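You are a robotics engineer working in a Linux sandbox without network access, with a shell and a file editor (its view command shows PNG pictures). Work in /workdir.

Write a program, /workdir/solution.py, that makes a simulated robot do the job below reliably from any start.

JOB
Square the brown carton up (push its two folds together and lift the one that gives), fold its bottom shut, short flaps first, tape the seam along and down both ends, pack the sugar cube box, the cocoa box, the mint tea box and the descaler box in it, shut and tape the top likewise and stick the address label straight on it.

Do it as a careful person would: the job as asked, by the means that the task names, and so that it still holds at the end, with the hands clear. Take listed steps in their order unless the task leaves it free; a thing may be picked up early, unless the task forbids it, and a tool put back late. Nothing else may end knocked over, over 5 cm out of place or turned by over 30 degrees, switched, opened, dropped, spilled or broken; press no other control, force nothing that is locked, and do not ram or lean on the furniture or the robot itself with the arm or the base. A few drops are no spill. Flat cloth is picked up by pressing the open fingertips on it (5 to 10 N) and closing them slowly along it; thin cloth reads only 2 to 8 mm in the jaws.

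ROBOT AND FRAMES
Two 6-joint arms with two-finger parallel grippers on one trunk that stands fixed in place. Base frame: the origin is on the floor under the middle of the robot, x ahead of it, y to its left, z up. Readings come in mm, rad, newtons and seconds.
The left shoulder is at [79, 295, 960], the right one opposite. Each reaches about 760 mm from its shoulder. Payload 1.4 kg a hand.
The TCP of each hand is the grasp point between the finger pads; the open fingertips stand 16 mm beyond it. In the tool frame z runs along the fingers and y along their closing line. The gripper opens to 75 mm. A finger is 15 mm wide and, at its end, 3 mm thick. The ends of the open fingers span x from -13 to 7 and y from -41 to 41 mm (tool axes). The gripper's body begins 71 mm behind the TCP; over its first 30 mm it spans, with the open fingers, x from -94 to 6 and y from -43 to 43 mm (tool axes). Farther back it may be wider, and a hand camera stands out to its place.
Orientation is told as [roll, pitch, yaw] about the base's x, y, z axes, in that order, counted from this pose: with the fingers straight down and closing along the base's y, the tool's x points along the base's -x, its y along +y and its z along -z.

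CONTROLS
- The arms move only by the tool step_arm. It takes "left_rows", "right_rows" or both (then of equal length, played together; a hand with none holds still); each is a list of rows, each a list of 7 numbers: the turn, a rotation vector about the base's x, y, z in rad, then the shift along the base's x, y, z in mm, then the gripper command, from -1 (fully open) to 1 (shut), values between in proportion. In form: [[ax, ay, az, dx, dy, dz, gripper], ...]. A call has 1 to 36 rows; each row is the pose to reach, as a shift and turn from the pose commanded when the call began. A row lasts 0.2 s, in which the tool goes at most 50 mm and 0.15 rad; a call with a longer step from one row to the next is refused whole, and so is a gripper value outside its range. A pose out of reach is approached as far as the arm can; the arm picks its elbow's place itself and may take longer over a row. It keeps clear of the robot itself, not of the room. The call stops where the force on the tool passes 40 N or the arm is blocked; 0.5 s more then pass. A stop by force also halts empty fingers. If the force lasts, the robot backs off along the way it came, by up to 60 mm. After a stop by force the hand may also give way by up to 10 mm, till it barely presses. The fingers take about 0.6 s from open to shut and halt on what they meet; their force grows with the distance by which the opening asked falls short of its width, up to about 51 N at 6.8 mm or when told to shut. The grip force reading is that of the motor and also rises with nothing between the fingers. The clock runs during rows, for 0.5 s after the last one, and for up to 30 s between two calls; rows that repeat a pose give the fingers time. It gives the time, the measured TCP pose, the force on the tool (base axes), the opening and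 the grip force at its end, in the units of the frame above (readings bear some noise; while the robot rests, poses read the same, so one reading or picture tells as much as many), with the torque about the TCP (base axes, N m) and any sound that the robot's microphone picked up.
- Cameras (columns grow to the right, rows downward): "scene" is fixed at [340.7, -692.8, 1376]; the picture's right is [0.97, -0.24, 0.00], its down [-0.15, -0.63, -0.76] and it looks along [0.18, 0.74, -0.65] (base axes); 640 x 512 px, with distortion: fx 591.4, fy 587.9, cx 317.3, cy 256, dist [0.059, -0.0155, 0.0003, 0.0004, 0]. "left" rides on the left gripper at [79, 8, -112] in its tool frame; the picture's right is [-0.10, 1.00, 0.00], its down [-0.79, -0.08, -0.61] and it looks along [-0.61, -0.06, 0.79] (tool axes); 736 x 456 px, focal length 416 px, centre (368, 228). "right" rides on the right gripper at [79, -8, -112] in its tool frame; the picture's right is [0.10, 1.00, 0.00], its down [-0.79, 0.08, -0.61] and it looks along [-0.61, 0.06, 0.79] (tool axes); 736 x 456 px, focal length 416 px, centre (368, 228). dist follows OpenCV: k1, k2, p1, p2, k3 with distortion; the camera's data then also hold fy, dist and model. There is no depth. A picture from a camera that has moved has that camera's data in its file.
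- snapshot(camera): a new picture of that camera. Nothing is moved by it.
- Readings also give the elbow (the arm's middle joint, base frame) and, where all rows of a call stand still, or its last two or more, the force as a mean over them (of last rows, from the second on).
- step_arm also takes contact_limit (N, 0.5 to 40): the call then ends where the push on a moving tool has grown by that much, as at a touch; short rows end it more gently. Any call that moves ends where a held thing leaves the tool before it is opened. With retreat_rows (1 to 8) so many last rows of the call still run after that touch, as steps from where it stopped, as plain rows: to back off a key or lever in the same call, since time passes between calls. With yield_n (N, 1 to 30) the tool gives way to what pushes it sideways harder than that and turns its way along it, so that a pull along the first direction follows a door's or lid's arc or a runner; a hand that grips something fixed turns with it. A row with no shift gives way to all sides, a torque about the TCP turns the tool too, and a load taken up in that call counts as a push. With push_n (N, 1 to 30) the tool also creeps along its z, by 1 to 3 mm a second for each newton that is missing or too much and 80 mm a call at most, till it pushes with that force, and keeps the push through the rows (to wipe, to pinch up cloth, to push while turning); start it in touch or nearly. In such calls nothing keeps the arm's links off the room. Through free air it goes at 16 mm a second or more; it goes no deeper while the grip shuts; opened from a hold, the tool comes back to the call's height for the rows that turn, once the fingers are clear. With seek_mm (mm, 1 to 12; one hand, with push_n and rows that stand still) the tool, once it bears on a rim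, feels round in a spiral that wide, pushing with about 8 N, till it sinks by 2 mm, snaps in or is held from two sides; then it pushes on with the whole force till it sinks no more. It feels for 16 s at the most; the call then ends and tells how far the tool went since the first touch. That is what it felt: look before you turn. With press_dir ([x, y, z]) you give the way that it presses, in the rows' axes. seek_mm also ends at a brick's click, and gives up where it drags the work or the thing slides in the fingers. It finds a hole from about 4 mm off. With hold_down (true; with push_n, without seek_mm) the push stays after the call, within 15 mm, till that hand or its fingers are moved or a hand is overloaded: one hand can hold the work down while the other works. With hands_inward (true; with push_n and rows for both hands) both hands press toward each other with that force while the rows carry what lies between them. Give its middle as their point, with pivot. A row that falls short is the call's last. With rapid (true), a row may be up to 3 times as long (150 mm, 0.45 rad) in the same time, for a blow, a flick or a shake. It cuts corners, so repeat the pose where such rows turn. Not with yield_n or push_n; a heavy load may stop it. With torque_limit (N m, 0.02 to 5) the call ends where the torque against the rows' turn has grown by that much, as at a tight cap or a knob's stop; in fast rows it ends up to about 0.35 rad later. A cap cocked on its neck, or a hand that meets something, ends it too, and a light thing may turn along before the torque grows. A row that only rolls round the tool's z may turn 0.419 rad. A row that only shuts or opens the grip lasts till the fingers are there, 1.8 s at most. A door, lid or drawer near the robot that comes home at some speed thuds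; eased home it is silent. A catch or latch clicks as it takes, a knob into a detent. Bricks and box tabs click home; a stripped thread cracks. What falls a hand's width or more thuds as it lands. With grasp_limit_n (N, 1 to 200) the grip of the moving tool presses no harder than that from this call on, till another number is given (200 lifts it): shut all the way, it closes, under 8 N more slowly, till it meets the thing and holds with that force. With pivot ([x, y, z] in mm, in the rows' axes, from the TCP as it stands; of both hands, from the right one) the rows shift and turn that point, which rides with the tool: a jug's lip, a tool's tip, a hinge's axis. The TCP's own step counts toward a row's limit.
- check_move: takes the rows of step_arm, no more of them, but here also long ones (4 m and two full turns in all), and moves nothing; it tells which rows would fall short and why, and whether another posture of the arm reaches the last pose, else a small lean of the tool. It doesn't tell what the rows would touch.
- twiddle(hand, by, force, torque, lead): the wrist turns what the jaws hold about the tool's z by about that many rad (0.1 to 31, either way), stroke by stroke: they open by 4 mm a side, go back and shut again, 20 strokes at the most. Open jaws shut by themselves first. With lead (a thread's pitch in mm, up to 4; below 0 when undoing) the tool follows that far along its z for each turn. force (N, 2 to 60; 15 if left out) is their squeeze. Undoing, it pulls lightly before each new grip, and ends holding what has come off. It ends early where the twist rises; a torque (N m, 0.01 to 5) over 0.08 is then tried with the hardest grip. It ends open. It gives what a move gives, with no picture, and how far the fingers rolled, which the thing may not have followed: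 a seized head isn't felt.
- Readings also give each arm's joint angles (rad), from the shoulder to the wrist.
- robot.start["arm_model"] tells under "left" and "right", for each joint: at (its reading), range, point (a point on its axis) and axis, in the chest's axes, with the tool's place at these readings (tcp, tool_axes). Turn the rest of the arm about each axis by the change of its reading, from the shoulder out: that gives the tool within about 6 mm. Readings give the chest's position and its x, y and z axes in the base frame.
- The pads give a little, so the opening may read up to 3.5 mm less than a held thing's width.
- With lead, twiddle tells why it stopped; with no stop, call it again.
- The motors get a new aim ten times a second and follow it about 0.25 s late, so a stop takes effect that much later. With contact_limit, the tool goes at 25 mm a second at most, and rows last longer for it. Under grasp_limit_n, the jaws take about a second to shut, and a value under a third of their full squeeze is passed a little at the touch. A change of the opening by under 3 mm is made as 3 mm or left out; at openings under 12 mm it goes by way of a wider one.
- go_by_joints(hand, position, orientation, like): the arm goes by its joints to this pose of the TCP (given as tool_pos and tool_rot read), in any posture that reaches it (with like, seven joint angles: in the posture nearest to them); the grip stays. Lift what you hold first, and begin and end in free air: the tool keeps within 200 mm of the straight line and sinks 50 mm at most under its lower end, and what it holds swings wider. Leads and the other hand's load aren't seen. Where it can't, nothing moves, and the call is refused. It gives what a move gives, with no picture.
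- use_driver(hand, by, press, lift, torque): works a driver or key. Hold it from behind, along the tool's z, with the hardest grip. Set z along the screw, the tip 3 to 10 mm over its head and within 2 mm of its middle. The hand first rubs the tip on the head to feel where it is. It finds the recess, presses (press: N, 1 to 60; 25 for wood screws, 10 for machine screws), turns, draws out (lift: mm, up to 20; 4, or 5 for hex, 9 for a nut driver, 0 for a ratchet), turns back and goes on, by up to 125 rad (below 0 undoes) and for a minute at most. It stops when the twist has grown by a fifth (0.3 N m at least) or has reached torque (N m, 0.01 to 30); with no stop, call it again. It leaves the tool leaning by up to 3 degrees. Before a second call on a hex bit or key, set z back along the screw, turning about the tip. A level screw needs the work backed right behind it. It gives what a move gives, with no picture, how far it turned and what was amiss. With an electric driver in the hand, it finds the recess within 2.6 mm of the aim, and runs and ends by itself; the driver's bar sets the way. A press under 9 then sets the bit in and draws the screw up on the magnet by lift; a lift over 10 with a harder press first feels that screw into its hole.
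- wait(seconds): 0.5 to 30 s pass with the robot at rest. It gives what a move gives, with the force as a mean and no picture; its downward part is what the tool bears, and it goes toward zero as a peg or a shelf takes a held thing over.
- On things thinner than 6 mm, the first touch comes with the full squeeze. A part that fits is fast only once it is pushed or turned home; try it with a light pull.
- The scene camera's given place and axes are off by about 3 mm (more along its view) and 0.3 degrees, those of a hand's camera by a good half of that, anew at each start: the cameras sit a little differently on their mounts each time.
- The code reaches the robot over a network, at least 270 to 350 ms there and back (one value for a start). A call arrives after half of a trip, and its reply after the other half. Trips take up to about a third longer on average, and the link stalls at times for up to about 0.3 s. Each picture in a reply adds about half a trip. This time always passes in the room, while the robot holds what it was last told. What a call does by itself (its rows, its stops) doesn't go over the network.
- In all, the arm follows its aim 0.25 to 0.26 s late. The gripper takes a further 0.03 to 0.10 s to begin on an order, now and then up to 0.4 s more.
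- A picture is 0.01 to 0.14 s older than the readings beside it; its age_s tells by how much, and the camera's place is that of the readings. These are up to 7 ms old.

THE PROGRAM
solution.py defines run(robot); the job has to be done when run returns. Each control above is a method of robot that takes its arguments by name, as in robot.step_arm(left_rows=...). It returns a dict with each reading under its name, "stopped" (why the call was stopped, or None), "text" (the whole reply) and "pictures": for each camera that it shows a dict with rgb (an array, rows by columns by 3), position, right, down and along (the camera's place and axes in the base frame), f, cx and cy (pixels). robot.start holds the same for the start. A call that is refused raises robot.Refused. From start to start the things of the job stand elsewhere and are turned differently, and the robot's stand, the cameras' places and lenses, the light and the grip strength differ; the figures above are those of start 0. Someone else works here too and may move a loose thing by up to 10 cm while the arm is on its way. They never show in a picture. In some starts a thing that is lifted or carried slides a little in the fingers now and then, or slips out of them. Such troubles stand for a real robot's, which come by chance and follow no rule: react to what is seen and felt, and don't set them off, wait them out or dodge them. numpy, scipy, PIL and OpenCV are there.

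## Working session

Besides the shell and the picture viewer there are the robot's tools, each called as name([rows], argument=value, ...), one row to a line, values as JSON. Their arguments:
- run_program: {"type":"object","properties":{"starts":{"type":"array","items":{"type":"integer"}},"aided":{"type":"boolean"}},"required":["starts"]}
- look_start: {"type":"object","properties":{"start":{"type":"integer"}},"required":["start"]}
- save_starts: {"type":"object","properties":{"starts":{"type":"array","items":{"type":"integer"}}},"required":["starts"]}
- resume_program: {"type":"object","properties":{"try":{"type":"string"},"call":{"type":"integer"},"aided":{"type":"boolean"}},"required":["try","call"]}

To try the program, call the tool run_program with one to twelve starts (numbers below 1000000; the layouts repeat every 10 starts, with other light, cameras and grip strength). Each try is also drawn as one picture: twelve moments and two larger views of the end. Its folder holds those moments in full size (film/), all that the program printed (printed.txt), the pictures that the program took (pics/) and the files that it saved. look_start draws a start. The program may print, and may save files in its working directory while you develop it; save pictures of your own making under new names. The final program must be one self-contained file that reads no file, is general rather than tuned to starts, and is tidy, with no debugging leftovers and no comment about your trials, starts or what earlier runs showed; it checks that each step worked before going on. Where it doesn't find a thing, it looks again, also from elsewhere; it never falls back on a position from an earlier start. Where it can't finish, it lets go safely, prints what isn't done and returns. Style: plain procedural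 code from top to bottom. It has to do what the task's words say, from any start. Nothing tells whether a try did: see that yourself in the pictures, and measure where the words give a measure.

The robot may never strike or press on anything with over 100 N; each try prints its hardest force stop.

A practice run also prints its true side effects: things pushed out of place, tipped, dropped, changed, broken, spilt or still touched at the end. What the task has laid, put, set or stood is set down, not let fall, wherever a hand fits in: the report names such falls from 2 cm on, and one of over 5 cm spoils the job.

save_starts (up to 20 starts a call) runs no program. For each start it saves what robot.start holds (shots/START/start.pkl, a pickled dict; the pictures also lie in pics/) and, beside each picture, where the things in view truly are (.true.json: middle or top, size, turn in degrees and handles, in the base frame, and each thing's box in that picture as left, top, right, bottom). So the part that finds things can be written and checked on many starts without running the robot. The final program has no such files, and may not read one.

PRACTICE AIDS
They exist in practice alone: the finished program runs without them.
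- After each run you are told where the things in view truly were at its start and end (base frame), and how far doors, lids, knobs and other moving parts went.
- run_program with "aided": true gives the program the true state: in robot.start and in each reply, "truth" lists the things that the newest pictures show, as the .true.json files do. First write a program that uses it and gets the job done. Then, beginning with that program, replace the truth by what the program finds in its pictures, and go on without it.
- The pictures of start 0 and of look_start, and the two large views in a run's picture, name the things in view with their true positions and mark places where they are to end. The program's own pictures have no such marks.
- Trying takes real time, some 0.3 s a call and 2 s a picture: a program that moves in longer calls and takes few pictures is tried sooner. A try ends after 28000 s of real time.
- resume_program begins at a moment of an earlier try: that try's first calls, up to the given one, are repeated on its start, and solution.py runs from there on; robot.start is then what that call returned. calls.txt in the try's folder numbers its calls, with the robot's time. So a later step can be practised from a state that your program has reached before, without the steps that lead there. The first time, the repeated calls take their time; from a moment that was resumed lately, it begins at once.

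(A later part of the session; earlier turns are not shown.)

run_program(starts=[90,91,100,101,102,103,104,105,106,107,108,109], aided=true)

```text
start 90: the program ran to its end; ended at 814 s after 300 calls; force stops 0; side effects: none; picture: runs/155_start90/film.png
truly, at the start (base frame, mm): sugar cube box middle [401.0, 209.0, 768.0], turned -18.0 degrees; brown carton inside top [461.0, -46.0, 828.0], turned -106.0 degrees; cocoa box middle [410.0, 299.0, 770.0], turned -9.0 degrees; mint tea box middle [548.0, 166.0, 770.0], turned -7.0 degrees; descaler box middle [545.0, 283.0, 765.0], turned -19.0 degrees; address label middle [659.0, 215.0, 825.0], turned -108.0 degrees; brown carton back bottom flap middle [376.0, -177.0, 761.0], turned to 0.0 degrees (shut 90.0, open 0.0); brown carton front bottom flap middle [418.0, -33.0, 752.0], turned to 0.0 degrees (shut 90.0, open 0.0); brown carton left bottom flap middle [431.0, -6.0, 758.0], turned to 0.0 degrees (shut 90.0, open 0.0); brown carton right bottom flap middle [372.0, -207.0, 754.0], turned to -0.0 degrees (shut 90.0, open 0.0); brown carton back wall middle [462.0, -202.0, 761.0], turned to 178.0 degrees (shut 90.0, open 0.0); brown carton left wall middle [512.0, -29.0, 758.0], turned to 2.0 degrees (shut 90.0, open 0.0); brown carton right wall middle [453.0, -231.0, 754.0], turned to 2.0 degrees (shut 90.0, open 0.0); label feeder middle [684.0, 207.0, 787.0], turned -108.0 degrees; brown carton back top flap middle [547.0, -227.0, 761.0], turned to 0.0 degrees (shut 90.0, open 0.0); brown carton left top flap middle [594.0, -53.0, 758.0], turned to 0.0 degrees (shut 90.0, open 0.0)
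truly, at the end (base frame, mm): brown carton middle [468.0, -83.0, 876.0], turned -42.0 degrees; sugar cube box middle [401.0, 209.0, 768.0], turned -18.0 degrees; brown carton inside top [519.0, -26.0, 921.0], turned -42.0 degrees; cocoa box middle [410.0, 299.0, 770.0], turned -9.0 degrees; descaler box middle [545.0, 283.0, 765.0], turned -19.0 degrees; address label middle [659.0, 215.0, 825.0], turned -108.0 degrees; teal t-shirt middle [488.0, 542.0, 799.0], its own corners (two of the hem, then the upper outer ends) [[495.0, 450.0, 758.0], [470.0, 553.0, 757.0], [612.0, 462.0, 767.0], [428.0, 475.0, 756.0]], the middle of its top edge [519.0, 651.0, 759.0], 12% lying open; kit crate middle [510.0, 551.0, 792.0], turned 0.0 degrees
truly, parts that move: brown carton back bottom flap turns from 90 (shut) to 0 (open) degrees: 0 at the start, -1.5 to 90.6 on the way, 53.4 at the end; brown carton front bottom flap turns from 90 (shut) to 0 (open) degrees: 0 at the start, -2.4 to 90.4 on the way, 53.3 at the end; brown carton left bottom flap turns from 90 (shut) to 0 (open) degrees: 0 at the start, 0 to 164 on the way, 99.7 at the end; brown carton right bottom flap turns from 90 (shut) to 0 (open) degrees: -0 at the start, -0 to 165.4 on the way, 100.5 at the end; brown carton back wall turns from 90 (shut) to 0 (open) degrees: 178 at the start, 45 to 178 on the way, 92.4 at the end; brown carton left wall turns from 90 (shut) to 0 (open) degrees: 2 at the start, 2 to 135 on the way, 87.6 at the end; brown carton right wall turns from 90 (shut) to 0 (open) degrees: 2 at the start, 2 to 135 on the way, 87.6 at the end; brown carton back top flap turns from 90 (shut) to 0 (open) degrees: 0 at the start, 0 to 1.3 on the way, 0.3 at the end
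Could not tape the seam: a move was cut short (stopped in row 2 (right hand): the held thing left the tool; the commanded pose is now the measured one).
Could not tape the seam: the tape gun is not to be seen.
Could not tape the seam: the tape gun is not to be seen.
Could not tape the seam: the tape gun is not to be seen.
Could not tape the seam: the tape gun is not to be seen.

start 91: the program ran to its end; ended at 1813 s after 675 calls; force stops 0; side effects: none; picture: runs/155_start91/film.png
truly, at the start (base frame, mm): sugar cube box middle [404.0, 217.0, 768.0], turned -25.0 degrees; brown carton inside top [485.0, 19.0, 828.0], turned -111.0 degrees; cocoa box middle [395.0, 318.0, 770.0], turned 11.0 degrees; mint tea box middle [541.0, 225.0, 770.0], turned 28.0 degrees; descaler box middle [549.0, 333.0, 765.0], turned -4.0 degrees; address label middle [646.0, 282.0, 825.0], turned -89.0 degrees; brown carton back bottom flap middle [390.0, -106.0, 761.0], turned to 0.0 degrees (shut 90.0, open 0.0); brown carton right bottom flap middle [383.0, -135.0, 754.0], turned to -0.0 degrees (shut 90.0, open 0.0); brown carton front bottom flap middle [443.0, 34.0, 752.0], turned to 0.0 degrees (shut 90.0, open 0.0); brown carton left bottom flap middle [458.0, 61.0, 758.0], turned to 0.0 degrees (shut 90.0, open 0.0); brown carton back wall middle [473.0, -137.0, 761.0], turned to 178.0 degrees (shut 90.0, open 0.0); brown carton right wall middle [463.0, -166.0, 754.0], turned to 2.0 degrees (shut 90.0, open 0.0); brown carton left wall middle [537.0, 31.0, 758.0], turned to 2.0 degrees (shut 90.0, open 0.0); label feeder middle [672.0, 283.0, 787.0], turned -89.0 degrees; brown carton back top flap middle [556.0, -169.0, 761.0], turned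 to 0.0 degrees (shut 90.0, open 0.0); brown carton right top flap middle [542.0, -196.0, 754.0], turned to -0.0 degrees (shut 90.0, open 0.0)
truly, at the end (base frame, mm): brown carton middle [569.0, -43.0, 802.0], turned -38.0 degrees; address label middle [499.0, -134.0, 855.0], turned -127.0 degrees; teal t-shirt middle [488.0, 592.0, 799.0], its own corners (two of the hem, then the upper outer ends) [[495.0, 500.0, 758.0], [470.0, 603.0, 757.0], [612.0, 512.0, 767.0], [428.0, 525.0, 756.0]], the middle of its top edge [519.0, 701.0, 759.0], 12% lying open; kit crate middle [510.0, 601.0, 792.0], turned 0.0 degrees; red tape gun middle [493.0, -340.0, 779.0], turned -6.0 degrees
truly, parts that move: brown carton back bottom flap turns from 90 (shut) to 0 (open) degrees: 0 at the start, 0 to 90.4 on the way, 90 at the end; brown carton right bottom flap turns from 90 (shut) to 0 (open) degrees: -0 at the start, -0 to 156.5 on the way, 89.7 at the end; brown carton front bottom flap turns from 90 (shut) to 0 (open) degrees: 0 at the start, -0.8 to 90.6 on the way, 90 at the end; brown carton left bottom flap turns from 90 (shut) to 0 (open) degrees: 0 at the start, 0 to 163.3 on the way, 89.7 at the end; brown carton back wall turns from 90 (shut) to 0 (open) degrees: 178 at the start, 45 to 178 on the way, 90.7 at the end; brown carton right wall turns from 90 (shut) to 0 (open) degrees: 2 at the start, 2 to 135 on the way, 89.3 at the end; brown carton left wall turns from 90 (shut) to 0 (open) degrees: 2 at the start, 2 to 135 on the way, 89.3 at the end; brown carton back top flap turns from 90 (shut) to 0 (open) degrees: 0 at the start, -1.9 to 90.3 on the way, 89.9 at the end
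Could not turn the bottom up: the carton is not where it was.

start 100: the program ran to its end; ended at 1816 s after 696 calls; force stops 0; side effects: none; picture: runs/155_start100/film.png
truly, at the start (base frame, mm): sugar cube box middle [401.0, 209.0, 768.0], turned -18.0 degrees; brown carton inside top [461.0, -46.0, 828.0], turned -106.0 degrees; cocoa box middle [410.0, 299.0, 770.0], turned -9.0 degrees; mint tea box middle [548.0, 166.0, 770.0], turned -7.0 degrees; descaler box middle [545.0, 283.0, 765.0], turned -19.0 degrees; address label middle [659.0, 215.0, 825.0], turned -108.0 degrees; brown carton back bottom flap middle [376.0, -177.0, 761.0], turned to 0.0 degrees (shut 90.0, open 0.0); brown carton front bottom flap middle [418.0, -33.0, 752.0], turned to 0.0 degrees (shut 90.0, open 0.0); brown carton right bottom flap middle [372.0, -207.0, 754.0], turned to -0.0 degrees (shut 90.0, open 0.0); brown carton left bottom flap middle [431.0, -6.0, 758.0], turned to 0.0 degrees (shut 90.0, open 0.0); brown carton back wall middle [462.0, -202.0, 761.0], turned to 178.0 degrees (shut 90.0, open 0.0); brown carton right wall middle [453.0, -231.0, 754.0], turned to 2.0 degrees (shut 90.0, open 0.0); brown carton left wall middle [512.0, -29.0, 758.0], turned to 2.0 degrees (shut 90.0, open 0.0); brown carton back top flap middle [547.0, -227.0, 761.0], turned to 0.0 degrees (shut 90.0, open 0.0); brown carton right top flap middle [535.0, -255.0, 754.0], turned to -0.0 degrees (shut 90.0, open 0.0); brown carton front top flap middle [589.0, -83.0, 752.0], turned to 0.0 degrees (shut 90.0, open 0.0)
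truly, at the end (base frame, mm): brown carton middle [549.0, -36.0, 802.0], turned -40.0 degrees; address label middle [478.0, -124.0, 855.0], turned -129.0 degrees; teal t-shirt middle [488.0, 542.0, 799.0], its own corners (two of the hem, then the upper outer ends) [[495.0, 450.0, 758.0], [470.0, 553.0, 757.0], [612.0, 462.0, 767.0], [428.0, 475.0, 756.0]], the middle of its top edge [519.0, 651.0, 759.0], 12% lying open; kit crate middle [510.0, 551.0, 792.0], turned 0.0 degrees
truly, parts that move: brown carton back bottom flap turns from 90 (shut) to 0 (open) degrees: 0 at the start, 0 to 90.6 on the way, 90 at the end; brown carton front bottom flap turns from 90 (shut) to 0 (open) degrees: 0 at the start, -1.6 to 90.5 on the way, 90 at the end; brown carton right bottom flap turns from 90 (shut) to 0 (open) degrees: -0 at the start, -0 to 163.2 on the way, 89.7 at the end; brown carton left bottom flap turns from 90 (shut) to 0 (open) degrees: 0 at the start, 0 to 158.9 on the way, 89.7 at the end; brown carton back wall turns from 90 (shut) to 0 (open) degrees: 178 at the start, 45 to 178 on the way, 90.7 at the end; brown carton right wall turns from 90 (shut) to 0 (open) degrees: 2 at the start, 2 to 135 on the way, 89.3 at the end; brown carton left wall turns from 90 (shut) to 0 (open) degrees: 2 at the start, 2 to 135 on the way, 89.3 at the end; brown carton back top flap turns from 90 (shut) to 0 (open) degrees: 0 at the start, -1.2 to 90.3 on the way, 90.1 at the end
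Could not pack the sugar cube box: a move was cut short (stopped in row 4 (left hand): the held thing left the tool; the commanded pose is now the measured one).
Could not pack the descaler box: the descaler box is not where it was.

start 101: the program ran to its end; ended at 1760 s after 660 calls; force stops 0; side effects: none; picture: runs/155_start101/film.png
truly, at the start (base frame, mm): sugar cube box middle [404.0, 217.0, 768.0], turned -25.0 degrees; brown carton inside top [485.0, 19.0, 828.0], turned -111.0 degrees; cocoa box middle [395.0, 318.0, 770.0], turned 11.0 degrees; mint tea box middle [541.0, 225.0, 770.0], turned 28.0 degrees; descaler box middle [549.0, 333.0, 765.0], turned -4.0 degrees; address label middle [646.0, 282.0, 825.0], turned -89.0 degrees; brown carton back bottom flap middle [390.0, -106.0, 761.0], turned to 0.0 degrees (shut 90.0, open 0.0); brown carton right bottom flap middle [383.0, -135.0, 754.0], turned to -0.0 degrees (shut 90.0, open 0.0); brown carton front bottom flap middle [443.0, 34.0, 752.0], turned to 0.0 degrees (shut 90.0, open 0.0); brown carton left bottom flap middle [458.0, 61.0, 758.0], turned to 0.0 degrees (shut 90.0, open 0.0); brown carton back wall middle [473.0, -137.0, 761.0], turned to 178.0 degrees (shut 90.0, open 0.0); brown carton right wall middle [463.0, -166.0, 754.0], turned to 2.0 degrees (shut 90.0, open 0.0); brown carton left wall middle [537.0, 31.0, 758.0], turned to 2.0 degrees (shut 90.0, open 0.0); brown carton back top flap middle [556.0, -169.0, 761.0], turned to 0.0 degrees (shut 90.0, open 0.0); brown carton right top flap middle [542.0, -196.0, 754.0], turned to -0.0 degrees (shut 90.0, open 0.0); label feeder middle [672.0, 283.0, 787.0], turned -89.0 degrees
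truly, at the end (base frame, mm): brown carton middle [566.0, -37.0, 802.0], turned -39.0 degrees; address label middle [499.0, -123.0, 855.0], turned -129.0 degrees; teal t-shirt middle [488.0, 592.0, 799.0], its own corners (two of the hem, then the upper outer ends) [[495.0, 500.0, 758.0], [470.0, 603.0, 757.0], [612.0, 512.0, 767.0], [428.0, 525.0, 756.0]], the middle of its top edge [519.0, 701.0, 759.0], 12% lying open; kit crate middle [510.0, 601.0, 792.0], turned 0.0 degrees; red tape gun middle [490.0, -331.0, 779.0], turned -6.0 degrees
truly, parts that move: brown carton back bottom flap turns from 90 (shut) to 0 (open) degrees: 0 at the start, 0 to 90.5 on the way, 90 at the end; brown carton right bottom flap turns from 90 (shut) to 0 (open) degrees: -0 at the start, -0 to 159.1 on the way, 89.7 at the end; brown carton front bottom flap turns from 90 (shut) to 0 (open) degrees: 0 at the start, -0.7 to 90.6 on the way, 90 at the end; brown carton left bottom flap turns from 90 (shut) to 0 (open) degrees: 0 at the start, 0 to 163.4 on the way, 89.7 at the end; brown carton back wall turns from 90 (shut) to 0 (open) degrees: 178 at the start, 45 to 178 on the way, 90.8 at the end; brown carton right wall turns from 90 (shut) to 0 (open) degrees: 2 at the start, 2 to 93.6 on the way, 89.2 at the end; brown carton left wall turns from 90 (shut) to 0 (open) degrees: 2 at the start, 2 to 135 on the way, 89.2 at the end; brown carton back top flap turns from 90 (shut) to 0 (open) degrees: 0 at the start, -1.5 to 90.3 on the way, 90.1 at the end
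Could not pack the descaler box: a move was cut short (stopped in row 5 (left hand): the held thing left the tool; the commanded pose is now the measured one).

start 102: the program ran to its end; ended at 1790 s after 667 calls; force stops 0; side effects: none; picture: runs/155_start102/film.png
truly, at the start (base frame, mm): brown carton middle [455.0, 44.0, 752.0], turned -90.0 degrees; sugar cube box middle [360.0, 244.0, 768.0], turned 0.0 degrees; brown carton inside top [410.0, 44.0, 828.0], turned -90.0 degrees; cocoa box middle [360.0, 344.0, 770.0], turned 0.0 degrees; mint tea box middle [485.0, 244.0, 770.0], turned 0.0 degrees; descaler box middle [485.0, 344.0, 765.0], turned 0.0 degrees; address label middle [614.0, 269.0, 825.0], turned -90.0 degrees; brown carton front bottom flap middle [366.0, 44.0, 752.0], turned to 0.0 degrees (shut 90.0, open 0.0); brown carton left bottom flap middle [370.0, 74.0, 758.0], turned to 0.0 degrees (shut 90.0, open 0.0); brown carton back bottom flap middle [366.0, -106.0, 761.0], turned to 0.0 degrees (shut 90.0, open 0.0); brown carton right bottom flap middle [370.0, -136.0, 754.0], turned to -0.0 degrees (shut 90.0, open 0.0); brown carton left wall middle [455.0, 74.0, 758.0], turned to 2.0 degrees (shut 90.0, open 0.0); brown carton back wall middle [455.0, -106.0, 761.0], turned to 178.0 degrees (shut 90.0, open 0.0); brown carton right wall middle [455.0, -136.0, 754.0], turned to 2.0 degrees (shut 90.0, open 0.0); brown carton left top flap middle [540.0, 74.0, 758.0], turned to 0.0 degrees (shut 90.0, open 0.0); brown carton front top flap middle [544.0, 44.0, 752.0], turned to 0.0 degrees (shut 90.0, open 0.0)
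truly, at the end (base frame, mm): brown carton middle [569.0, -55.0, 802.0], turned -39.0 degrees; address label middle [498.0, -147.0, 856.0], turned -130.0 degrees; teal t-shirt middle [438.0, 592.0, 799.0], its own corners (two of the hem, then the upper outer ends) [[445.0, 500.0, 758.0], [420.0, 603.0, 757.0], [562.0, 512.0, 767.0], [378.0, 525.0, 756.0]], the middle of its top edge [469.0, 701.0, 759.0], 12% lying open; kit crate middle [460.0, 601.0, 792.0], turned 0.0 degrees
truly, parts that move: brown carton front bottom flap turns from 90 (shut) to 0 (open) degrees: 0 at the start, -0.4 to 90.6 on the way, 90 at the end; brown carton left bottom flap turns from 90 (shut) to 0 (open) degrees: 0 at the start, 0 to 165 on the way, 89.7 at the end; brown carton back bottom flap turns from 90 (shut) to 0 (open) degrees: 0 at the start, 0 to 90.6 on the way, 90 at the end; brown carton right bottom flap turns from 90 (shut) to 0 (open) degrees: -0 at the start, -0 to 164.5 on the way, 89.7 at the end; brown carton left wall turns from 90 (shut) to 0 (open) degrees: 2 at the start, 2 to 135 on the way, 89.3 at the end; brown carton back wall turns from 90 (shut) to 0 (open) degrees: 178 at the start, 45 to 178 on the way, 90.7 at the end; brown carton right wall turns from 90 (shut) to 0 (open) degrees: 2 at the start, 2 to 135 on the way, 89.3 at the end; brown carton left top flap turns from 90 (shut) to 0 (open) degrees: 0 at the start, -122 to 132.1 on the way, 89.8 at the end

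start 103: the program ran to its end; ended at 1807 s after 660 calls; force stops 0; side effects: none; picture: runs/155_start103/film.png
truly, at the start (base frame, mm): brown carton middle [481.0, -40.0, 752.0], turned -99.0 degrees; sugar cube box middle [356.0, 161.0, 768.0], turned -14.0 degrees; brown carton inside top [437.0, -33.0, 828.0], turned -99.0 degrees; cocoa box middle [366.0, 269.0, 770.0], turned -18.0 degrees; mint tea box middle [470.0, 143.0, 770.0], turned -1.0 degrees; descaler box middle [480.0, 221.0, 765.0], turned 7.0 degrees; address label middle [599.0, 174.0, 825.0], turned -95.0 degrees; brown carton front bottom flap middle [393.0, -27.0, 752.0], turned to 0.0 degrees (shut 90.0, open 0.0); brown carton left bottom flap middle [401.0, 3.0, 758.0], turned to 0.0 degrees (shut 90.0, open 0.0); brown carton back bottom flap middle [370.0, -175.0, 761.0], turned to 0.0 degrees (shut 90.0, open 0.0); brown carton right bottom flap middle [370.0, -205.0, 754.0], turned to -0.0 degrees (shut 90.0, open 0.0); brown carton left wall middle [485.0, -10.0, 758.0], turned to 2.0 degrees (shut 90.0, open 0.0); brown carton back wall middle [458.0, -188.0, 761.0], turned to 178.0 degrees (shut 90.0, open 0.0); brown carton right wall middle [454.0, -218.0, 754.0], turned to 2.0 degrees (shut 90.0, open 0.0); brown carton left top flap middle [569.0, -23.0, 758.0], turned to 0.0 degrees (shut 90.0, open 0.0); brown carton front top flap middle [569.0, -53.0, 752.0], turned to 0.0 degrees (shut 90.0, open 0.0)
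truly, at the end (base frame, mm): brown carton middle [527.0, -44.0, 802.0], turned -44.0 degrees; address label middle [450.0, -125.0, 855.0], turned -133.0 degrees; teal t-shirt middle [438.0, 492.0, 799.0], its own corners (two of the hem, then the upper outer ends) [[445.0, 400.0, 758.0], [420.0, 503.0, 757.0], [561.0, 412.0, 767.0], [378.0, 425.0, 756.0]], the middle of its top edge [469.0, 601.0, 759.0], 12% lying open; kit crate middle [460.0, 501.0, 792.0], turned 0.0 degrees
truly, parts that move: brown carton front bottom flap turns from 90 (shut) to 0 (open) degrees: 0 at the start, -2.4 to 90.5 on the way, 90 at the end; brown carton left bottom flap turns from 90 (shut) to 0 (open) degrees: 0 at the start, 0 to 164 on the way, 89.7 at the end; brown carton back bottom flap turns from 90 (shut) to 0 (open) degrees: 0 at the start, -1.7 to 90.6 on the way, 90 at the end; brown carton right bottom flap turns from 90 (shut) to 0 (open) degrees: -0 at the start, -0 to 165 on the way, 89.7 at the end; brown carton left wall turns from 90 (shut) to 0 (open) degrees: 2 at the start, 2 to 135 on the way, 89.2 at the end; brown carton back wall turns from 90 (shut) to 0 (open) degrees: 178 at the start, 45 to 178 on the way, 90.8 at the end; brown carton right wall turns from 90 (shut) to 0 (open) degrees: 2 at the start, 2 to 135 on the way, 89.2 at the end; brown carton left top flap turns from 90 (shut) to 0 (open) degrees: 0 at the start, -115.6 to 132.1 on the way, 89.8 at the end

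start 104: the program ran to its end; ended at 1799 s after 665 calls; force stops 0; side effects: none; picture: runs/155_start104/film.png
truly, at the start (base frame, mm): brown carton middle [405.0, -56.0, 752.0], turned -90.0 degrees; sugar cube box middle [310.0, 144.0, 768.0], turned 0.0 degrees; brown carton inside top [360.0, -56.0, 828.0], turned -90.0 degrees; cocoa box middle [310.0, 244.0, 770.0], turned 0.0 degrees; mint tea box middle [435.0, 144.0, 770.0], turned 0.0 degrees; descaler box middle [435.0, 244.0, 765.0], turned 0.0 degrees; address label middle [564.0, 169.0, 825.0], turned -90.0 degrees; brown carton left bottom flap middle [320.0, -26.0, 758.0], turned to 0.0 degrees (shut 90.0, open 0.0); brown carton front bottom flap middle [316.0, -56.0, 752.0], turned to 0.0 degrees (shut 90.0, open 0.0); brown carton left wall middle [405.0, -26.0, 758.0], turned to 2.0 degrees (shut 90.0, open 0.0); brown carton back bottom flap middle [316.0, -206.0, 761.0], turned to 0.0 degrees (shut 90.0, open 0.0); brown carton right bottom flap middle [320.0, -236.0, 754.0], turned to -0.0 degrees (shut 90.0, open 0.0); brown carton back wall middle [405.0, -206.0, 761.0], turned to 178.0 degrees (shut 90.0, open 0.0); brown carton left top flap middle [490.0, -26.0, 758.0], turned to 0.0 degrees (shut 90.0, open 0.0); brown carton right wall middle [405.0, -236.0, 754.0], turned to 2.0 degrees (shut 90.0, open 0.0); brown carton front top flap middle [494.0, -56.0, 752.0], turned to 0.0 degrees (shut 90.0, open 0.0)
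truly, at the end (base frame, mm): brown carton middle [542.0, -75.0, 802.0], turned -44.0 degrees; address label middle [464.0, -155.0, 856.0], turned -134.0 degrees; teal t-shirt middle [388.0, 492.0, 799.0], its own corners (two of the hem, then the upper outer ends) [[395.0, 400.0, 758.0], [370.0, 503.0, 757.0], [511.0, 412.0, 767.0], [328.0, 425.0, 756.0]], the middle of its top edge [419.0, 601.0, 759.0], 12% lying open; kit crate middle [410.0, 501.0, 792.0], turned 0.0 degrees; red tape gun middle [430.0, -428.0, 779.0], turned 1.0 degrees; brown carton back wall middle [437.0, -187.0, 802.0], turned to 90.8 degrees (shut 90.0, open 0.0); brown carton back top flap middle [463.0, -160.0, 853.0], turned to 90.0 degrees (shut 90.0, open 0.0)
truly, parts that move: brown carton left bottom flap turns from 90 (shut) to 0 (open) degrees: 0 at the start, 0 to 164.6 on the way, 89.7 at the end; brown carton front bottom flap turns from 90 (shut) to 0 (open) degrees: 0 at the start, -2.9 to 90.6 on the way, 90 at the end; brown carton left wall turns from 90 (shut) to 0 (open) degrees: 2 at the start, 2 to 135 on the way, 89.2 at the end; brown carton back bottom flap turns from 90 (shut) to 0 (open) degrees: 0 at the start, -1.5 to 90.6 on the way, 90 at the end; brown carton right bottom flap turns from 90 (shut) to 0 (open) degrees: -0 at the start, -0 to 164.2 on the way, 89.7 at the end; brown carton back wall turns from 90 (shut) to 0 (open) degrees: 178 at the start, 45 to 178 on the way, 90.8 at the end; brown carton left top flap turns from 90 (shut) to 0 (open) degrees: 0 at the start, -117.7 to 132.1 on the way, 89.8 at the end; brown carton right wall turns from 90 (shut) to 0 (open) degrees: 2 at the start, 2 to 97.9 on the way, 89.2 at the end

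start 105: the program ran to its end; ended at 1816 s after 687 calls; force stops 0; side effects: none; picture: runs/155_start105/film.png
truly, at the start (base frame, mm): brown carton middle [508.0, -119.0, 752.0], turned -74.0 degrees; sugar cube box middle [424.0, 153.0, 768.0], turned 20.0 degrees; brown carton inside top [465.0, -131.0, 828.0], turned -74.0 degrees; cocoa box middle [412.0, 259.0, 770.0], turned -13.0 degrees; mint tea box middle [537.0, 156.0, 770.0], turned -15.0 degrees; descaler box middle [534.0, 264.0, 765.0], turned -2.0 degrees; address label middle [668.0, 182.0, 825.0], turned -69.0 degrees; teal t-shirt middle [488.0, 492.0, 799.0], its own corners (two of the hem, then the upper outer ends) [[495.0, 400.0, 758.0], [470.0, 503.0, 757.0], [611.0, 412.0, 767.0], [428.0, 425.0, 756.0]], the middle of its top edge [519.0, 601.0, 759.0], 12% lying open; brown carton left bottom flap middle [418.0, -113.0, 758.0], turned to 0.0 degrees (shut 90.0, open 0.0); brown carton front bottom flap middle [423.0, -143.0, 752.0], turned to 0.0 degrees (shut 90.0, open 0.0); kit crate middle [510.0, 501.0, 792.0], turned 0.0 degrees; brown carton left wall middle [500.0, -90.0, 758.0], turned to 2.0 degrees (shut 90.0, open 0.0); brown carton back bottom flap middle [464.0, -287.0, 761.0], turned to 0.0 degrees (shut 90.0, open 0.0); brown carton right bottom flap middle [477.0, -315.0, 754.0], turned to -0.0 degrees (shut 90.0, open 0.0); brown carton left top flap middle [582.0, -66.0, 758.0], turned to 0.0 degrees (shut 90.0, open 0.0); brown carton back wall middle [550.0, -263.0, 761.0], turned to 178.0 degrees (shut 90.0, open 0.0)
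truly, at the end (base frame, mm): brown carton middle [542.0, -39.0, 802.0], turned -34.0 degrees; address label middle [490.0, -125.0, 855.0], turned -127.0 degrees; teal t-shirt middle [488.0, 492.0, 799.0], its own corners (two of the hem, then the upper outer ends) [[495.0, 400.0, 758.0], [470.0, 503.0, 757.0], [611.0, 412.0, 767.0], [428.0, 425.0, 756.0]], the middle of its top edge [519.0, 601.0, 759.0], 12% lying open; kit crate middle [510.0, 501.0, 792.0], turned 0.0 degrees; red tape gun middle [494.0, -465.0, 779.0], turned 2.0 degrees; brown carton back wall middle [457.0, -167.0, 802.0], turned to 90.7 degrees (shut 90.0, open 0.0)
truly, parts that move: brown carton left bottom flap turns from 90 (shut) to 0 (open) degrees: 0 at the start, 0 to 160.6 on the way, 89.7 at the end; brown carton front bottom flap turns from 90 (shut) to 0 (open) degrees: 0 at the start, -0.8 to 90.5 on the way, 90 at the end; brown carton left wall turns from 90 (shut) to 0 (open) degrees: 2 at the start, 2 to 135 on the way, 89.3 at the end; brown carton back bottom flap turns from 90 (shut) to 0 (open) degrees: 0 at the start, 0 to 90.6 on the way, 90 at the end; brown carton right bottom flap turns from 90 (shut) to 0 (open) degrees: -0 at the start, -0 to 162.5 on the way, 89.7 at the end; brown carton left top flap turns from 90 (shut) to 0 (open) degrees: 0 at the start, -113.7 to 132.1 on the way, 89.8 at the end; brown carton back wall turns from 90 (shut) to 0 (open) degrees: 178 at the start, 45 to 178 on the way, 90.7 at the end; brown carton right wall turns from 90 (shut) to 0 (open) degrees: 2 at the start, 2 to 135 on the way, 89.3 at the end
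Could not pack the descaler box: the descaler box is not where it was.
Could not tape the seam: the carton is not where it was.

start 106: the program ran to its end; ended at 1354 s after 544 calls; force stops 2, the hardest at 42 N; side effects: run crate was pushed out of place; refill descaler was dropped, not set down; descaler box was let fall 8 cm into its place; picture: runs/155_start106/film.png
truly, at the start (base frame, mm): brown carton middle [404.0, -16.0, 752.0], turned -71.0 degrees; sugar cube box middle [374.0, 192.0, 768.0], turned -26.0 degrees; brown carton inside top [362.0, -31.0, 828.0], turned -71.0 degrees; cocoa box middle [349.0, 291.0, 770.0], turned 20.0 degrees; mint tea box middle [482.0, 179.0, 770.0], turned -5.0 degrees; descaler box middle [480.0, 288.0, 765.0], turned -7.0 degrees; address label middle [618.0, 214.0, 825.0], turned -84.0 degrees; brown carton left bottom flap middle [314.0, -16.0, 758.0], turned to 0.0 degrees (shut 90.0, open 0.0); brown carton front bottom flap middle [320.0, -46.0, 752.0], turned to 0.0 degrees (shut 90.0, open 0.0); brown carton left wall middle [394.0, 12.0, 758.0], turned to 2.0 degrees (shut 90.0, open 0.0); brown carton back bottom flap middle [370.0, -187.0, 761.0], turned to 0.0 degrees (shut 90.0, open 0.0); brown carton right bottom flap middle [384.0, -214.0, 754.0], turned to -0.0 degrees (shut 90.0, open 0.0); brown carton back wall middle [454.0, -157.0, 761.0], turned to 178.0 degrees (shut 90.0, open 0.0); brown carton left top flap middle [474.0, 41.0, 758.0], turned to 0.0 degrees (shut 90.0, open 0.0); brown carton front top flap middle [488.0, 13.0, 752.0], turned to 0.0 degrees (shut 90.0, open 0.0); brown carton right wall middle [464.0, -186.0, 754.0], turned to 2.0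 degrees (shut 90.0, open 0.0)
truly, at the end (base frame, mm): brown carton middle [455.0, -148.0, 802.0], turned -35.0 degrees; cocoa box middle [394.0, -165.0, 777.0], turned -33.0 degrees; mint tea box middle [470.0, -214.0, 777.0], turned -33.0 degrees; descaler box middle [485.0, 258.0, 765.0], turned -12.0 degrees; address label middle [618.0, 214.0, 825.0], turned -84.0 degrees; brown carton back top flap middle [372.0, -277.0, 891.0], turned to 0.5 degrees (shut 90.0, open 0.0); brown carton back wall middle [372.0, -278.0, 802.0], turned to 92.5 degrees (shut 90.0, open 0.0); teal t-shirt middle [499.0, 447.0, 822.0], its own corners (two of the hem, then the upper outer ends) [[456.0, 381.0, 801.0], [498.0, 436.0, 789.0], [615.0, 320.0, 831.0], [428.0, 375.0, 801.0]], the middle of its top edge [582.0, 506.0, 776.0], 13% lying open; brown carton left top flap middle [295.0, -132.0, 862.0], turned to -70.3 degrees (shut 90.0, open 0.0); kit crate middle [539.0, 421.0, 830.0], turned -18.0 degrees; brown carton left wall middle [325.0, -152.0, 802.0], turned to 87.5 degrees (shut 90.0, open 0.0); brown carton back bottom flap middle [393.0, -246.0, 752.0], turned to 90.0 degrees (shut 90.0, open 0.0); brown carton right top flap middle [526.0, -290.0, 872.0], turned to -52.4 degrees (shut 90.0, open 0.0); brown carton left bottom flap middle [358.0, -172.0, 756.0], turned to 89.8 degrees (shut 90.0, open 0.0); red tape gun middle [502.0, -441.0, 779.0], turned 44.0 degrees; brown carton right wall middle [501.0, -274.0, 802.0], turned to 87.5 degrees (shut 90.0, open 0.0)
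truly, parts that move: brown carton left bottom flap turns from 90 (shut) to 0 (open) degrees: 0 at the start, 0 to 164.6 on the way, 89.8 at the end; brown carton front bottom flap turns from 90 (shut) to 0 (open) degrees: 0 at the start, -2 to 90.6 on the way, 90.2 at the end; brown carton left wall turns from 90 (shut) to 0 (open) degrees: 2 at the start, 2 to 135 on the way, 87.5 at the end; brown carton back bottom flap turns from 90 (shut) to 0 (open) degrees: 0 at the start, 0 to 90.6 on the way, 90 at the end; brown carton right bottom flap turns from 90 (shut) to 0 (open) degrees: -0 at the start, -0 to 165 on the way, 89.8 at the end; brown carton back wall turns from 90 (shut) to 0 (open) degrees: 178 at the start, 45 to 178 on the way, 92.5 at the end; brown carton left top flap turns from 90 (shut) to 0 (open) degrees: 0 at the start, -119.8 to 0 on the way, -70.3 at the end; brown carton front top flap turns from 90 (shut) to 0 (open) degrees: 0 at the start, -168.6 to 1.9 on the way, -99.5 at the end
Could not pack the descaler box: the descaler box is not where it was.
Could not pack the descaler box: a move was cut short (stopped in row 4 (left hand): the force on the tool passed its limit at 40 N (the readings are from after the stop); the commanded pose is now the measured one).
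Could not pack the descaler box: a move was cut short (stopped in row 4 (left hand): the force on the tool passed its limit at 42 N (the readings are from after the stop); the commanded pose is now the measured one).
Could not pack the descaler box: the fingers did not get the descaler box.
Could not pack the descaler box: the descaler box does not go down into the carton.

start 107: the program ran to its end; ended at 1914 s after 696 calls; force stops 0; side effects: none; picture: runs/155_start107/film.png
truly, at the start (base frame, mm): sugar cube box middle [405.0, 127.0, 768.0], turned 2.0 degrees; brown carton inside top [484.0, -27.0, 828.0], turned -98.0 degrees; cocoa box middle [400.0, 220.0, 770.0], turned -14.0 degrees; mint tea box middle [521.0, 132.0, 770.0], turned -21.0 degrees; descaler box middle [527.0, 240.0, 765.0], turned 16.0 degrees; address label middle [688.0, 152.0, 825.0], turned -100.0 degrees; brown carton back bottom flap middle [419.0, -169.0, 761.0], turned to 0.0 degrees (shut 90.0, open 0.0); brown carton right bottom flap middle [418.0, -199.0, 754.0], turned to -0.0 degrees (shut 90.0, open 0.0); brown carton front bottom flap middle [440.0, -20.0, 752.0], turned to 0.0 degrees (shut 90.0, open 0.0); brown carton left bottom flap middle [448.0, 9.0, 758.0], turned to 0.0 degrees (shut 90.0, open 0.0); brown carton back wall middle [506.0, -181.0, 761.0], turned to 178.0 degrees (shut 90.0, open 0.0); brown carton right wall middle [502.0, -211.0, 754.0], turned to 2.0 degrees (shut 90.0, open 0.0); brown carton left wall middle [532.0, -3.0, 758.0], turned to 2.0 degrees (shut 90.0, open 0.0); brown carton back top flap middle [594.0, -194.0, 761.0], turned to 0.0 degrees (shut 90.0, open 0.0); teal t-shirt middle [488.0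, 492.0, 799.0], its own corners (two of the hem, then the upper outer ends) [[495.0, 400.0, 758.0], [470.0, 503.0, 757.0], [611.0, 412.0, 767.0], [428.0, 425.0, 756.0]], the middle of its top edge [519.0, 601.0, 759.0], 12% lying open; brown carton right top flap middle [586.0, -223.0, 754.0], turned to -0.0 degrees (shut 90.0, open 0.0)
truly, at the end (base frame, mm): brown carton middle [573.0, -25.0, 802.0], turned -40.0 degrees; address label middle [502.0, -111.0, 855.0], turned -130.0 degrees; teal t-shirt middle [488.0, 492.0, 799.0], its own corners (two of the hem, then the upper outer ends) [[495.0, 400.0, 758.0], [470.0, 503.0, 757.0], [611.0, 412.0, 767.0], [428.0, 425.0, 756.0]], the middle of its top edge [519.0, 601.0, 759.0], 12% lying open; kit crate middle [510.0, 501.0, 792.0], turned 0.0 degrees; red tape gun middle [545.0, -452.0, 779.0], turned 40.0 degrees
truly, parts that move: brown carton back bottom flap turns from 90 (shut) to 0 (open) degrees: 0 at the start, 0 to 90.6 on the way, 90 at the end; brown carton right bottom flap turns from 90 (shut) to 0 (open) degrees: -0 at the start, -0 to 163.1 on the way, 89.7 at the end; brown carton front bottom flap turns from 90 (shut) to 0 (open) degrees: 0 at the start, -0.6 to 90.5 on the way, 90 at the end; brown carton left bottom flap turns from 90 (shut) to 0 (open) degrees: 0 at the start, 0 to 162.9 on the way, 89.7 at the end; brown carton back wall turns from 90 (shut) to 0 (open) degrees: 178 at the start, 45 to 178 on the way, 90.8 at the end; brown carton right wall turns from 90 (shut) to 0 (open) degrees: 2 at the start, 2 to 135 on the way, 89.2 at the end; brown carton left wall turns from 90 (shut) to 0 (open) degrees: 2 at the start, 2 to 135 on the way, 89.2 at the end; brown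 carton back top flap turns from 90 (shut) to 0 (open) degrees: 0 at the start, -0.4 to 90.3 on the way, 89.9 at the end
Could not tape the seam: a pose is out of reach of the right arm.
Could not pack the cocoa box: the cocoa box is not where it was.

start 108: the program ran to its end; ended at 1807 s after 678 calls; force stops 0; side effects: none; picture: runs/155_start108/film.png
truly, at the start (base frame, mm): brown carton middle [417.0, -5.0, 752.0], turned -76.0 degrees; sugar cube box middle [326.0, 263.0, 768.0], turned -11.0 degrees; brown carton inside top [374.0, -16.0, 828.0], turned -76.0 degrees; cocoa box middle [288.0, 351.0, 770.0], turned 13.0 degrees; mint tea box middle [460.0, 238.0, 770.0], turned 13.0 degrees; descaler box middle [415.0, 369.0, 765.0], turned -14.0 degrees; address label middle [554.0, 250.0, 825.0], turned -87.0 degrees; brown carton left bottom flap middle [327.0, 3.0, 758.0], turned to 0.0 degrees (shut 90.0, open 0.0); brown carton front bottom flap middle [331.0, -27.0, 752.0], turned to 0.0 degrees (shut 90.0, open 0.0); brown carton left wall middle [410.0, 24.0, 758.0], turned to 2.0 degrees (shut 90.0, open 0.0); brown carton back bottom flap middle [368.0, -172.0, 761.0], turned to 0.0 degrees (shut 90.0, open 0.0); brown carton right bottom flap middle [379.0, -200.0, 754.0], turned to -0.0 degrees (shut 90.0, open 0.0); brown carton left top flap middle [492.0, 45.0, 758.0], turned to 0.0 degrees (shut 90.0, open 0.0); brown carton back wall middle [454.0, -150.0, 761.0], turned to 178.0 degrees (shut 90.0, open 0.0); brown carton front top flap middle [503.0, 17.0, 752.0], turned to 0.0 degrees (shut 90.0, open 0.0); brown carton right wall middle [461.0, -180.0, 754.0], turned to 2.0 degrees (shut 90.0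, open 0.0)
truly, at the end (base frame, mm): brown carton middle [554.0, -42.0, 802.0], turned -37.0 degrees; address label middle [490.0, -134.0, 855.0], turned -127.0 degrees; teal t-shirt middle [388.0, 592.0, 799.0], its own corners (two of the hem, then the upper outer ends) [[395.0, 500.0, 758.0], [370.0, 603.0, 757.0], [512.0, 512.0, 767.0], [328.0, 525.0, 756.0]], the middle of its top edge [419.0, 701.0, 759.0], 12% lying open; kit crate middle [410.0, 601.0, 792.0], turned 0.0 degrees; red tape gun middle [436.0, -355.0, 779.0], turned -1.0 degrees
truly, parts that move: brown carton left bottom flap turns from 90 (shut) to 0 (open) degrees: 0 at the start, 0 to 163.8 on the way, 89.7 at the end; brown carton front bottom flap turns from 90 (shut) to 0 (open) degrees: 0 at the start, -0.5 to 90.6 on the way, 90 at the end; brown carton left wall turns from 90 (shut) to 0 (open) degrees: 2 at the start, 2 to 135 on the way, 89.2 at the end; brown carton back bottom flap turns from 90 (shut) to 0 (open) degrees: 0 at the start, 0 to 90.6 on the way, 90 at the end; brown carton right bottom flap turns from 90 (shut) to 0 (open) degrees: -0 at the start, -0 to 164.4 on the way, 89.7 at the end; brown carton left top flap turns from 90 (shut) to 0 (open) degrees: 0 at the start, -123.5 to 132.1 on the way, 89.8 at the end; brown carton back wall turns from 90 (shut) to 0 (open) degrees: 178 at the start, 45 to 178 on the way, 90.8 at the end; brown carton front top flap turns from 90 (shut) to 0 (open) degrees: 0 at the start, -0.9 to 90.3 on the way, 90.1 at the end

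start 109: the program ran to its end; ended at 1711 s after 663 calls; force stops 0; side effects: none; picture: runs/155_start109/film.png
truly, at the start (base frame, mm): brown carton middle [457.0, -44.0, 752.0], turned -97.0 degrees; sugar cube box middle [348.0, 178.0, 768.0], turned -21.0 degrees; brown carton inside top [412.0, -38.0, 828.0], turned -97.0 degrees; cocoa box middle [351.0, 279.0, 770.0], turned 5.0 degrees; mint tea box middle [507.0, 197.0, 770.0], turned -14.0 degrees; descaler box middle [509.0, 302.0, 765.0], turned 36.0 degrees; address label middle [631.0, 237.0, 825.0], turned -85.0 degrees; brown carton left bottom flap middle [376.0, -3.0, 758.0], turned to 0.0 degrees (shut 90.0, open 0.0); brown carton front bottom flap middle [368.0, -32.0, 752.0], turned to 0.0 degrees (shut 90.0, open 0.0); brown carton back bottom flap middle [349.0, -181.0, 761.0], turned to 0.0 degrees (shut 90.0, open 0.0); brown carton left wall middle [460.0, -14.0, 758.0], turned to 2.0 degrees (shut 90.0, open 0.0); brown carton right bottom flap middle [349.0, -211.0, 754.0], turned to -0.0 degrees (shut 90.0, open 0.0); brown carton back wall middle [437.0, -192.0, 761.0], turned to 178.0 degrees (shut 90.0, open 0.0); brown carton right wall middle [433.0, -222.0, 754.0], turned to 2.0 degrees (shut 90.0, open 0.0); teal t-shirt middle [437.0, 543.0, 799.0], its own corners (two of the hem, then the upper outer ends) [[445.0, 450.0, 758.0], [419.0, 553.0, 757.0], [561.0, 462.0, 767.0], [378.0, 475.0, 756.0]], the middle of its top edge [469.0, 651.0, 759.0], 12% lying open; brown carton left top flap middle [545.0, -25.0, 758.0], turned to 0.0 degrees (shut 90.0, open 0.0)
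truly, at the end (base frame, mm): brown carton middle [566.0, -43.0, 802.0], turned -32.0 degrees; address label middle [507.0, -142.0, 855.0], turned -123.0 degrees; teal t-shirt middle [437.0, 543.0, 799.0], its own corners (two of the hem, then the upper outer ends) [[445.0, 450.0, 758.0], [419.0, 553.0, 757.0], [561.0, 462.0, 767.0], [378.0, 475.0, 756.0]], the middle of its top edge [469.0, 651.0, 759.0], 12% lying open; kit crate middle [460.0, 551.0, 792.0], turned 0.0 degrees; red tape gun middle [449.0, -403.0, 779.0], turned -2.0 degrees
truly, parts that move: brown carton left bottom flap turns from 90 (shut) to 0 (open) degrees: 0 at the start, 0 to 164.3 on the way, 89.7 at the end; brown carton front bottom flap turns from 90 (shut) to 0 (open) degrees: 0 at the start, -1.5 to 90.6 on the way, 90 at the end; brown carton back bottom flap turns from 90 (shut) to 0 (open) degrees: 0 at the start, -1.5 to 90.6 on the way, 90 at the end; brown carton left wall turns from 90 (shut) to 0 (open) degrees: 2 at the start, 2 to 135 on the way, 89.2 at the end; brown carton right bottom flap turns from 90 (shut) to 0 (open) degrees: -0 at the start, -0 to 165 on the way, 89.7 at the end; brown carton back wall turns from 90 (shut) to 0 (open) degrees: 178 at the start, 45 to 178 on the way, 90.8 at the end; brown carton right wall turns from 90 (shut) to 0 (open) degrees: 2 at the start, 2 to 135 on the way, 89.2 at the end; brown carton left top flap turns from 90 (shut) to 0 (open) degrees: 0 at the start, -115.7 to 132.1 on the way, 89.8 at the end
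Could not pack the mint tea box: the mint tea box is not where it was.
```

```bash
cd /workdir; awk '/== 8 /{f=1} f' runs/155_start90/dbg.txt | grep -v -e fold_lean -e 'best of rated 1.00' -e 'lack 0' -e "carton \['" -e "SEE .* box" -e "locate .* box" | tr -s ' ' | cut -c1-210 | sed -n 12,80p; tail -3 runs/155_start90/calls.txt | cut -c1-200
```

```text
#184 t=538 R [ 498.4 -508.5 815.5] e=[-2.7 -0.6 -1.5] F=[-4.5 3.7 -4.1] w=21.8; 
#185 t=540 R [ 501. -509.1 792.6] e=[-0.1 -1.1 0.7] F=[-2. 1.1 -1. ] w=21.8; 
#186 t=541 R [ 501.3 -510.5 776.1] e=[ 0.3 -2.6 1.2] F=[-0.2 0.2 -2.5] w=21.8; 
#187 t=543 R [ 500.1 -510.5 773.3] e=[-1. -2.6 1.4] F=[-1.1 0.9 4. ] w=21.8; 
#188 t=546 R [ 500.6 -509.6 774.2] e=[-0.5 -1.7 2.3] F=[ 0.3 -0.1 -0.2] w=49.8; 
#189 t=547 R [ 499.4 -508.3 834.9] e=[-1.9 -0.3 -7. ] F=[ 0.6 -0.4 -2. ] w=49.8; 
SAVED 8 call 189
== 9 tape the seam 49s 16:08:26
#190 t=551 R [ 441.5 -449.4 956. ] e=[ 0.2 -1.1 -5.4] F=[ 0.2 -0.3 -2.4] w=74.8; 
 locate tape gun ['right'] [ 1.2 -3.8 0. ] seen 0.96 agree 0.89 fill 0.97 doubt 0.3
 SEE tape gun [ 665. -397. 779.] 45 err [-0.7 -3.7 0. ] 0.9
#192 t=556 R [ 508.6 -509.4 841.3] e=[ 1. -1.8 -0.7] F=[-7.2 4.5 0.3] w=49.8; 
#193 t=558 R [ 506.9 -510.6 782.4] e=[-0.8 -3. -1.6] F=[ 1.3 -0.6 2.3] w=49.8; 
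#194 t=559 R [ 506. -507.8 780.7] e=[-1.9 -0.1 -3.3] F=[-1.1 0.2 0.4] w=49.8; 
#195 t=560 R [ 507.5 -507.7 783.1] e=[-0.5 -0. -0.9] F=[-3.5 2. -0.1] w=49.8; 
#196 t=562 R [ 507.6 -507.8 771.4] e=[-0.2 -0.2 -0.6] F=[ 4.6 -1.9 1.4] w=49.8; 
#197 t=564 R [ 505.4 -506.4 769.9] e=[-2.6 1.3 -2. ] F=[-4.3 2. 1.9] w=21.8; 
#198 t=566 R [ 506.8 -506.9 806.2] e=[-1.2 1. -5.8] F=[ 8.7 -5. -6.8] w=21.8; 
#199 t=574 R [ 623. -172.2 1173.1] e=[0.6 2.9 1.2] F=[ 7.1 -1.2 -1.1] w=21.8; 
#200 t=580 L [ 437.5 -54.1 1014.4] e=[-1.7 -1.2 2.1] F=[-6.1 4.6 -4. ] w=75.0; 
 gun aside 10 score 13.2
#202 t=583 R [ 637.7 -170.2 1085.6] e=[1.5 2.6 2.5] F=[ 0.1 -0.8 -0.9] w=21.8; 
 SEE carton [478. -81. 877.] 144 sk 87 [ 41 100 43 98 0 0 0 0] err [ 2.2 -5.4 0.5] -0.3 true sk 88 [ 43 101 43 100 1 0 0 0] tilt 0
#204 t=586 L [ 438.5 -53.1 1013.4] e=[-0.6 -0.1 1.2] F=[-3.8 3.6 -0.8] w=75.0; 
#205 t=587 L [439.8 -53.9 989. ] e=[ 0.5 -0.8 -5.4] F=[ 9.1 -9.1 4.2] w=75.0; 
#206 t=588 L [439. -54.3 993.5] e=[-0.2 -1.4 -0.8] F=[ 3.9 -4.9 1. ] w=75.0; 
#207 t=590 L [439.9 -53.4 993.5] e=[ 0.7 -0.4 -0.7] F=[ 1.6 -2. -1.1] w=75.0; 
#208 t=591 L [438.8 -53.3 985.4] e=[ 1.8 -2.4 8.8] F=[ 5. -5.8 4.3] w=72.0; 
#209 t=593 L [438.2 -53. 972.9] e=[ 8.4 -8.4 22.3] F=[ 2.1 -1.7 6.6] w=62.4; 
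#210 t=595 L [437.7 -53.8 960.4] e=[ 16.2 -16.4 35.4] F=[ 3.7 -3.8 9.8] w=54.3; 
#211 t=596 L [436.6 -53.4 952.7] e=[ 21.2 -21.4 45.5] F=[ 1.3 -1.4 9.1] w=45.1; 
#212 t=598 L [436.9 -52.9 943.5] e=[ 27.7 -26.4 51.7] F=[ 0.7 -1.2 9.3] w=37.5; 
#213 t=599 L [436.4 -51. 939.3] e=[ 33.4 -30. 58.5] F=[-2.9 2.1 10.5] w=33.9; 
 straddle -0.11011877688096075 44.95353689063913
#215 t=602 R [ 620.9 -158. 1069.6] e=[ 2.6 2. -3.5] F=[ 8.3 -1.4 -4. ] w=21.8; 
#216 t=603 R [ 619.7 -159. 1070.4] e=[ 1.4 0.9 -2.6] F=[ 5.2 -0.4 -4.3] w=21.8; 
#217 t=604 R [ 617.2 -160.8 1074.4] e=[-1. -0.9 1.4] F=[ 6.2 0.3 -4.7] w=21.8; 
#218 t=605 R [ 616.4 -159.2 1074.3] e=[-2. 0.7 1.4] F=[-0.9 0.7 -3.7] w=21.8; 
#219 t=609 R [ 607.3 -153.1 1071.3] e=[ 22.4 -22. 22.3] F=[ 4.6 -3.7 -3.5] w=21.8; 
 roll [ -2.2 -113.2 4.7] 1
 touch [ -2.2 -113.2 4.7]
#220 t=611 R [ 617.3 -159.9 1081.3] e=[-1. -0.1 8.5] F=[-7.6 0.6 -5.3] w=21.8; 
#221 t=613 R [ 620.5 -158.7 1084.7] e=[ 2. 1.2 12.3] F=[0.1 1.2 0.3] w=0.0; ['heard: thud', 'stopped in row 2 (right hand): the held thing left the tool; the commanded pose is now the measured one']
TROUBLE a move was cut short (stopped in row 2 (right hand): the held thing left the tool; the commanded pose is now the measured one) [('tape', 1229), ('run_gun', 1199), ('settle', 214)]
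#222 t=614 R [ 620.5 -158.7 1084.7] e=[0. 0. 0.] F=[ 0.1 -0.1 -1. ] w=0.0; 
#223 t=616 L [460.5 -74.2 980. ] e=[ 33.4 -30.7 57.2] F=[ 0.4 -0.7 0.8] w=33.6; R [ 620.5 -158.7 1084.7] e=[0. 0. 0.] F=[-0.5 1. 0.4] w=0.0; 
#224 t=618 L [463.8 -77.9 998.9] e=[ 42.8 -38.3 55.2] F=[-2.7 2.4 0.1] w=33.6; ["left hand out of reach, approached as far as the arm can: row 1 (row 1: the arm can't take that pose from this posture; short by 
#225 t=619 L [ 464.8 -80.3 1006.2] e=[ 1.1 -2.7 7.6] F=[-2.3 1.6 0.2] w=33.6; 
#226 t=620 L [452.1 -67.1 948.5] e=[-13.1 12. -51.9] F=[ 7.3 -7.6 4.2] w=33.6; 
#227 t=621 L [457.8 -72.9 959. ] e=[ -7. 5.8 -41. ] F=[ 7.4 -6.8 6.6] w=33.3; 
#228 t=622 L [457.6 -72.7 958.4] e=[ -7.2 6. -41.6] F=[ 7. -7.1 6.5] w=33.3; 
#229 t=623 L [457.6 -72.7 958.4] e=[ -7.2 6. -41.6] F=[ 7. -6.8 6.5] w=33.3; 
#230 t=625 R [ 596.3 -195.3 1078.4] e=[ 1.8 0.1 -4.7] F=[ 7.9 0.2 -1.1] w=0.0; 
#231 t=631 L [ 244. 530.2 1007.5] e=[-0.5 -0.1 1. ] F=[ 0.4 -0.5 0.2] w=33.6; 
#232 t=637 R [ 105. -582.6 1008.7] e=[ 1.1 1. -0. ] F=[ 1. -1. -1.1] w=0.0; 
 SEE carton [523. -33. 877.] 138 sk 88 [ 50 100 49 91 0 0 0 0]
 locate label ['scene'] [ 0.2 0.1 -0. ] seen 0.81 agree 1.00 fill 0.92 doubt 0.9
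 SEE label [662. 208. 825.] -18 err [ 4.8 -6.2 0. ] 0.4
 locate tape gun ['scene'] [154. -53. 0.1] seen 0.18 agree 0.00 fill 0.55 doubt 58.3
 locate tape gun ['scene'] [124.5 4.8 2. ] seen 0.64 agree 0.20 fill 0.19 doubt 1.4
#235 t=648 R [ 443. -428.2 995.3] e=[-0.8 2.3 -1.6] F=[-5.6 1.8 -2. ] w=75.0; 
 locate tape gun ['right'] [121.5 32.8 1.7] seen 0.87 agree 0.48 fill 0.27 doubt 1.0
#237 t=653 R [ 342.1 -473.1 1058.6] e=[ 0.7 -0.1 -1.5] F=[ 3.1 -1.6 2. ] w=75.0; 
 locate tape gun ['right'] [120.5 33.5 1.7] seen 1.00 agree 0.44 fill 0.37 doubt 1.5
#239 t=659 R [ 484.9 -271.5 1028.2] e=[ 0.6 0.5 -0.7] F=[ 0.5 -0.1 0.4] w=75.0; 
 locate tape gun ['right'] [176.7 1.4 1.7] seen 0.82 agree 0.18 fill 0.17 doubt 30.0
#241 t=665 R [ 264.3 -342. 1062.4] e=[-0.3 -0.3 2.4] F=[1.4 0.5 2.4] w=75.0; 
 locate tape gun ['right'] [145.1 -11.7 2. ] seen 1.00 agree 0.32 fill 0.28 doubt 1.8
#243 t=670 R [ 288.4 -440.3 1059. ] e=[-0.7 0.5 -1.1] F=[-2.4 2.2 -3.3] w=75.0; 
298 808.8 s step_arm
299 810.4 s step_arm
300 813.8 s step_arm
```

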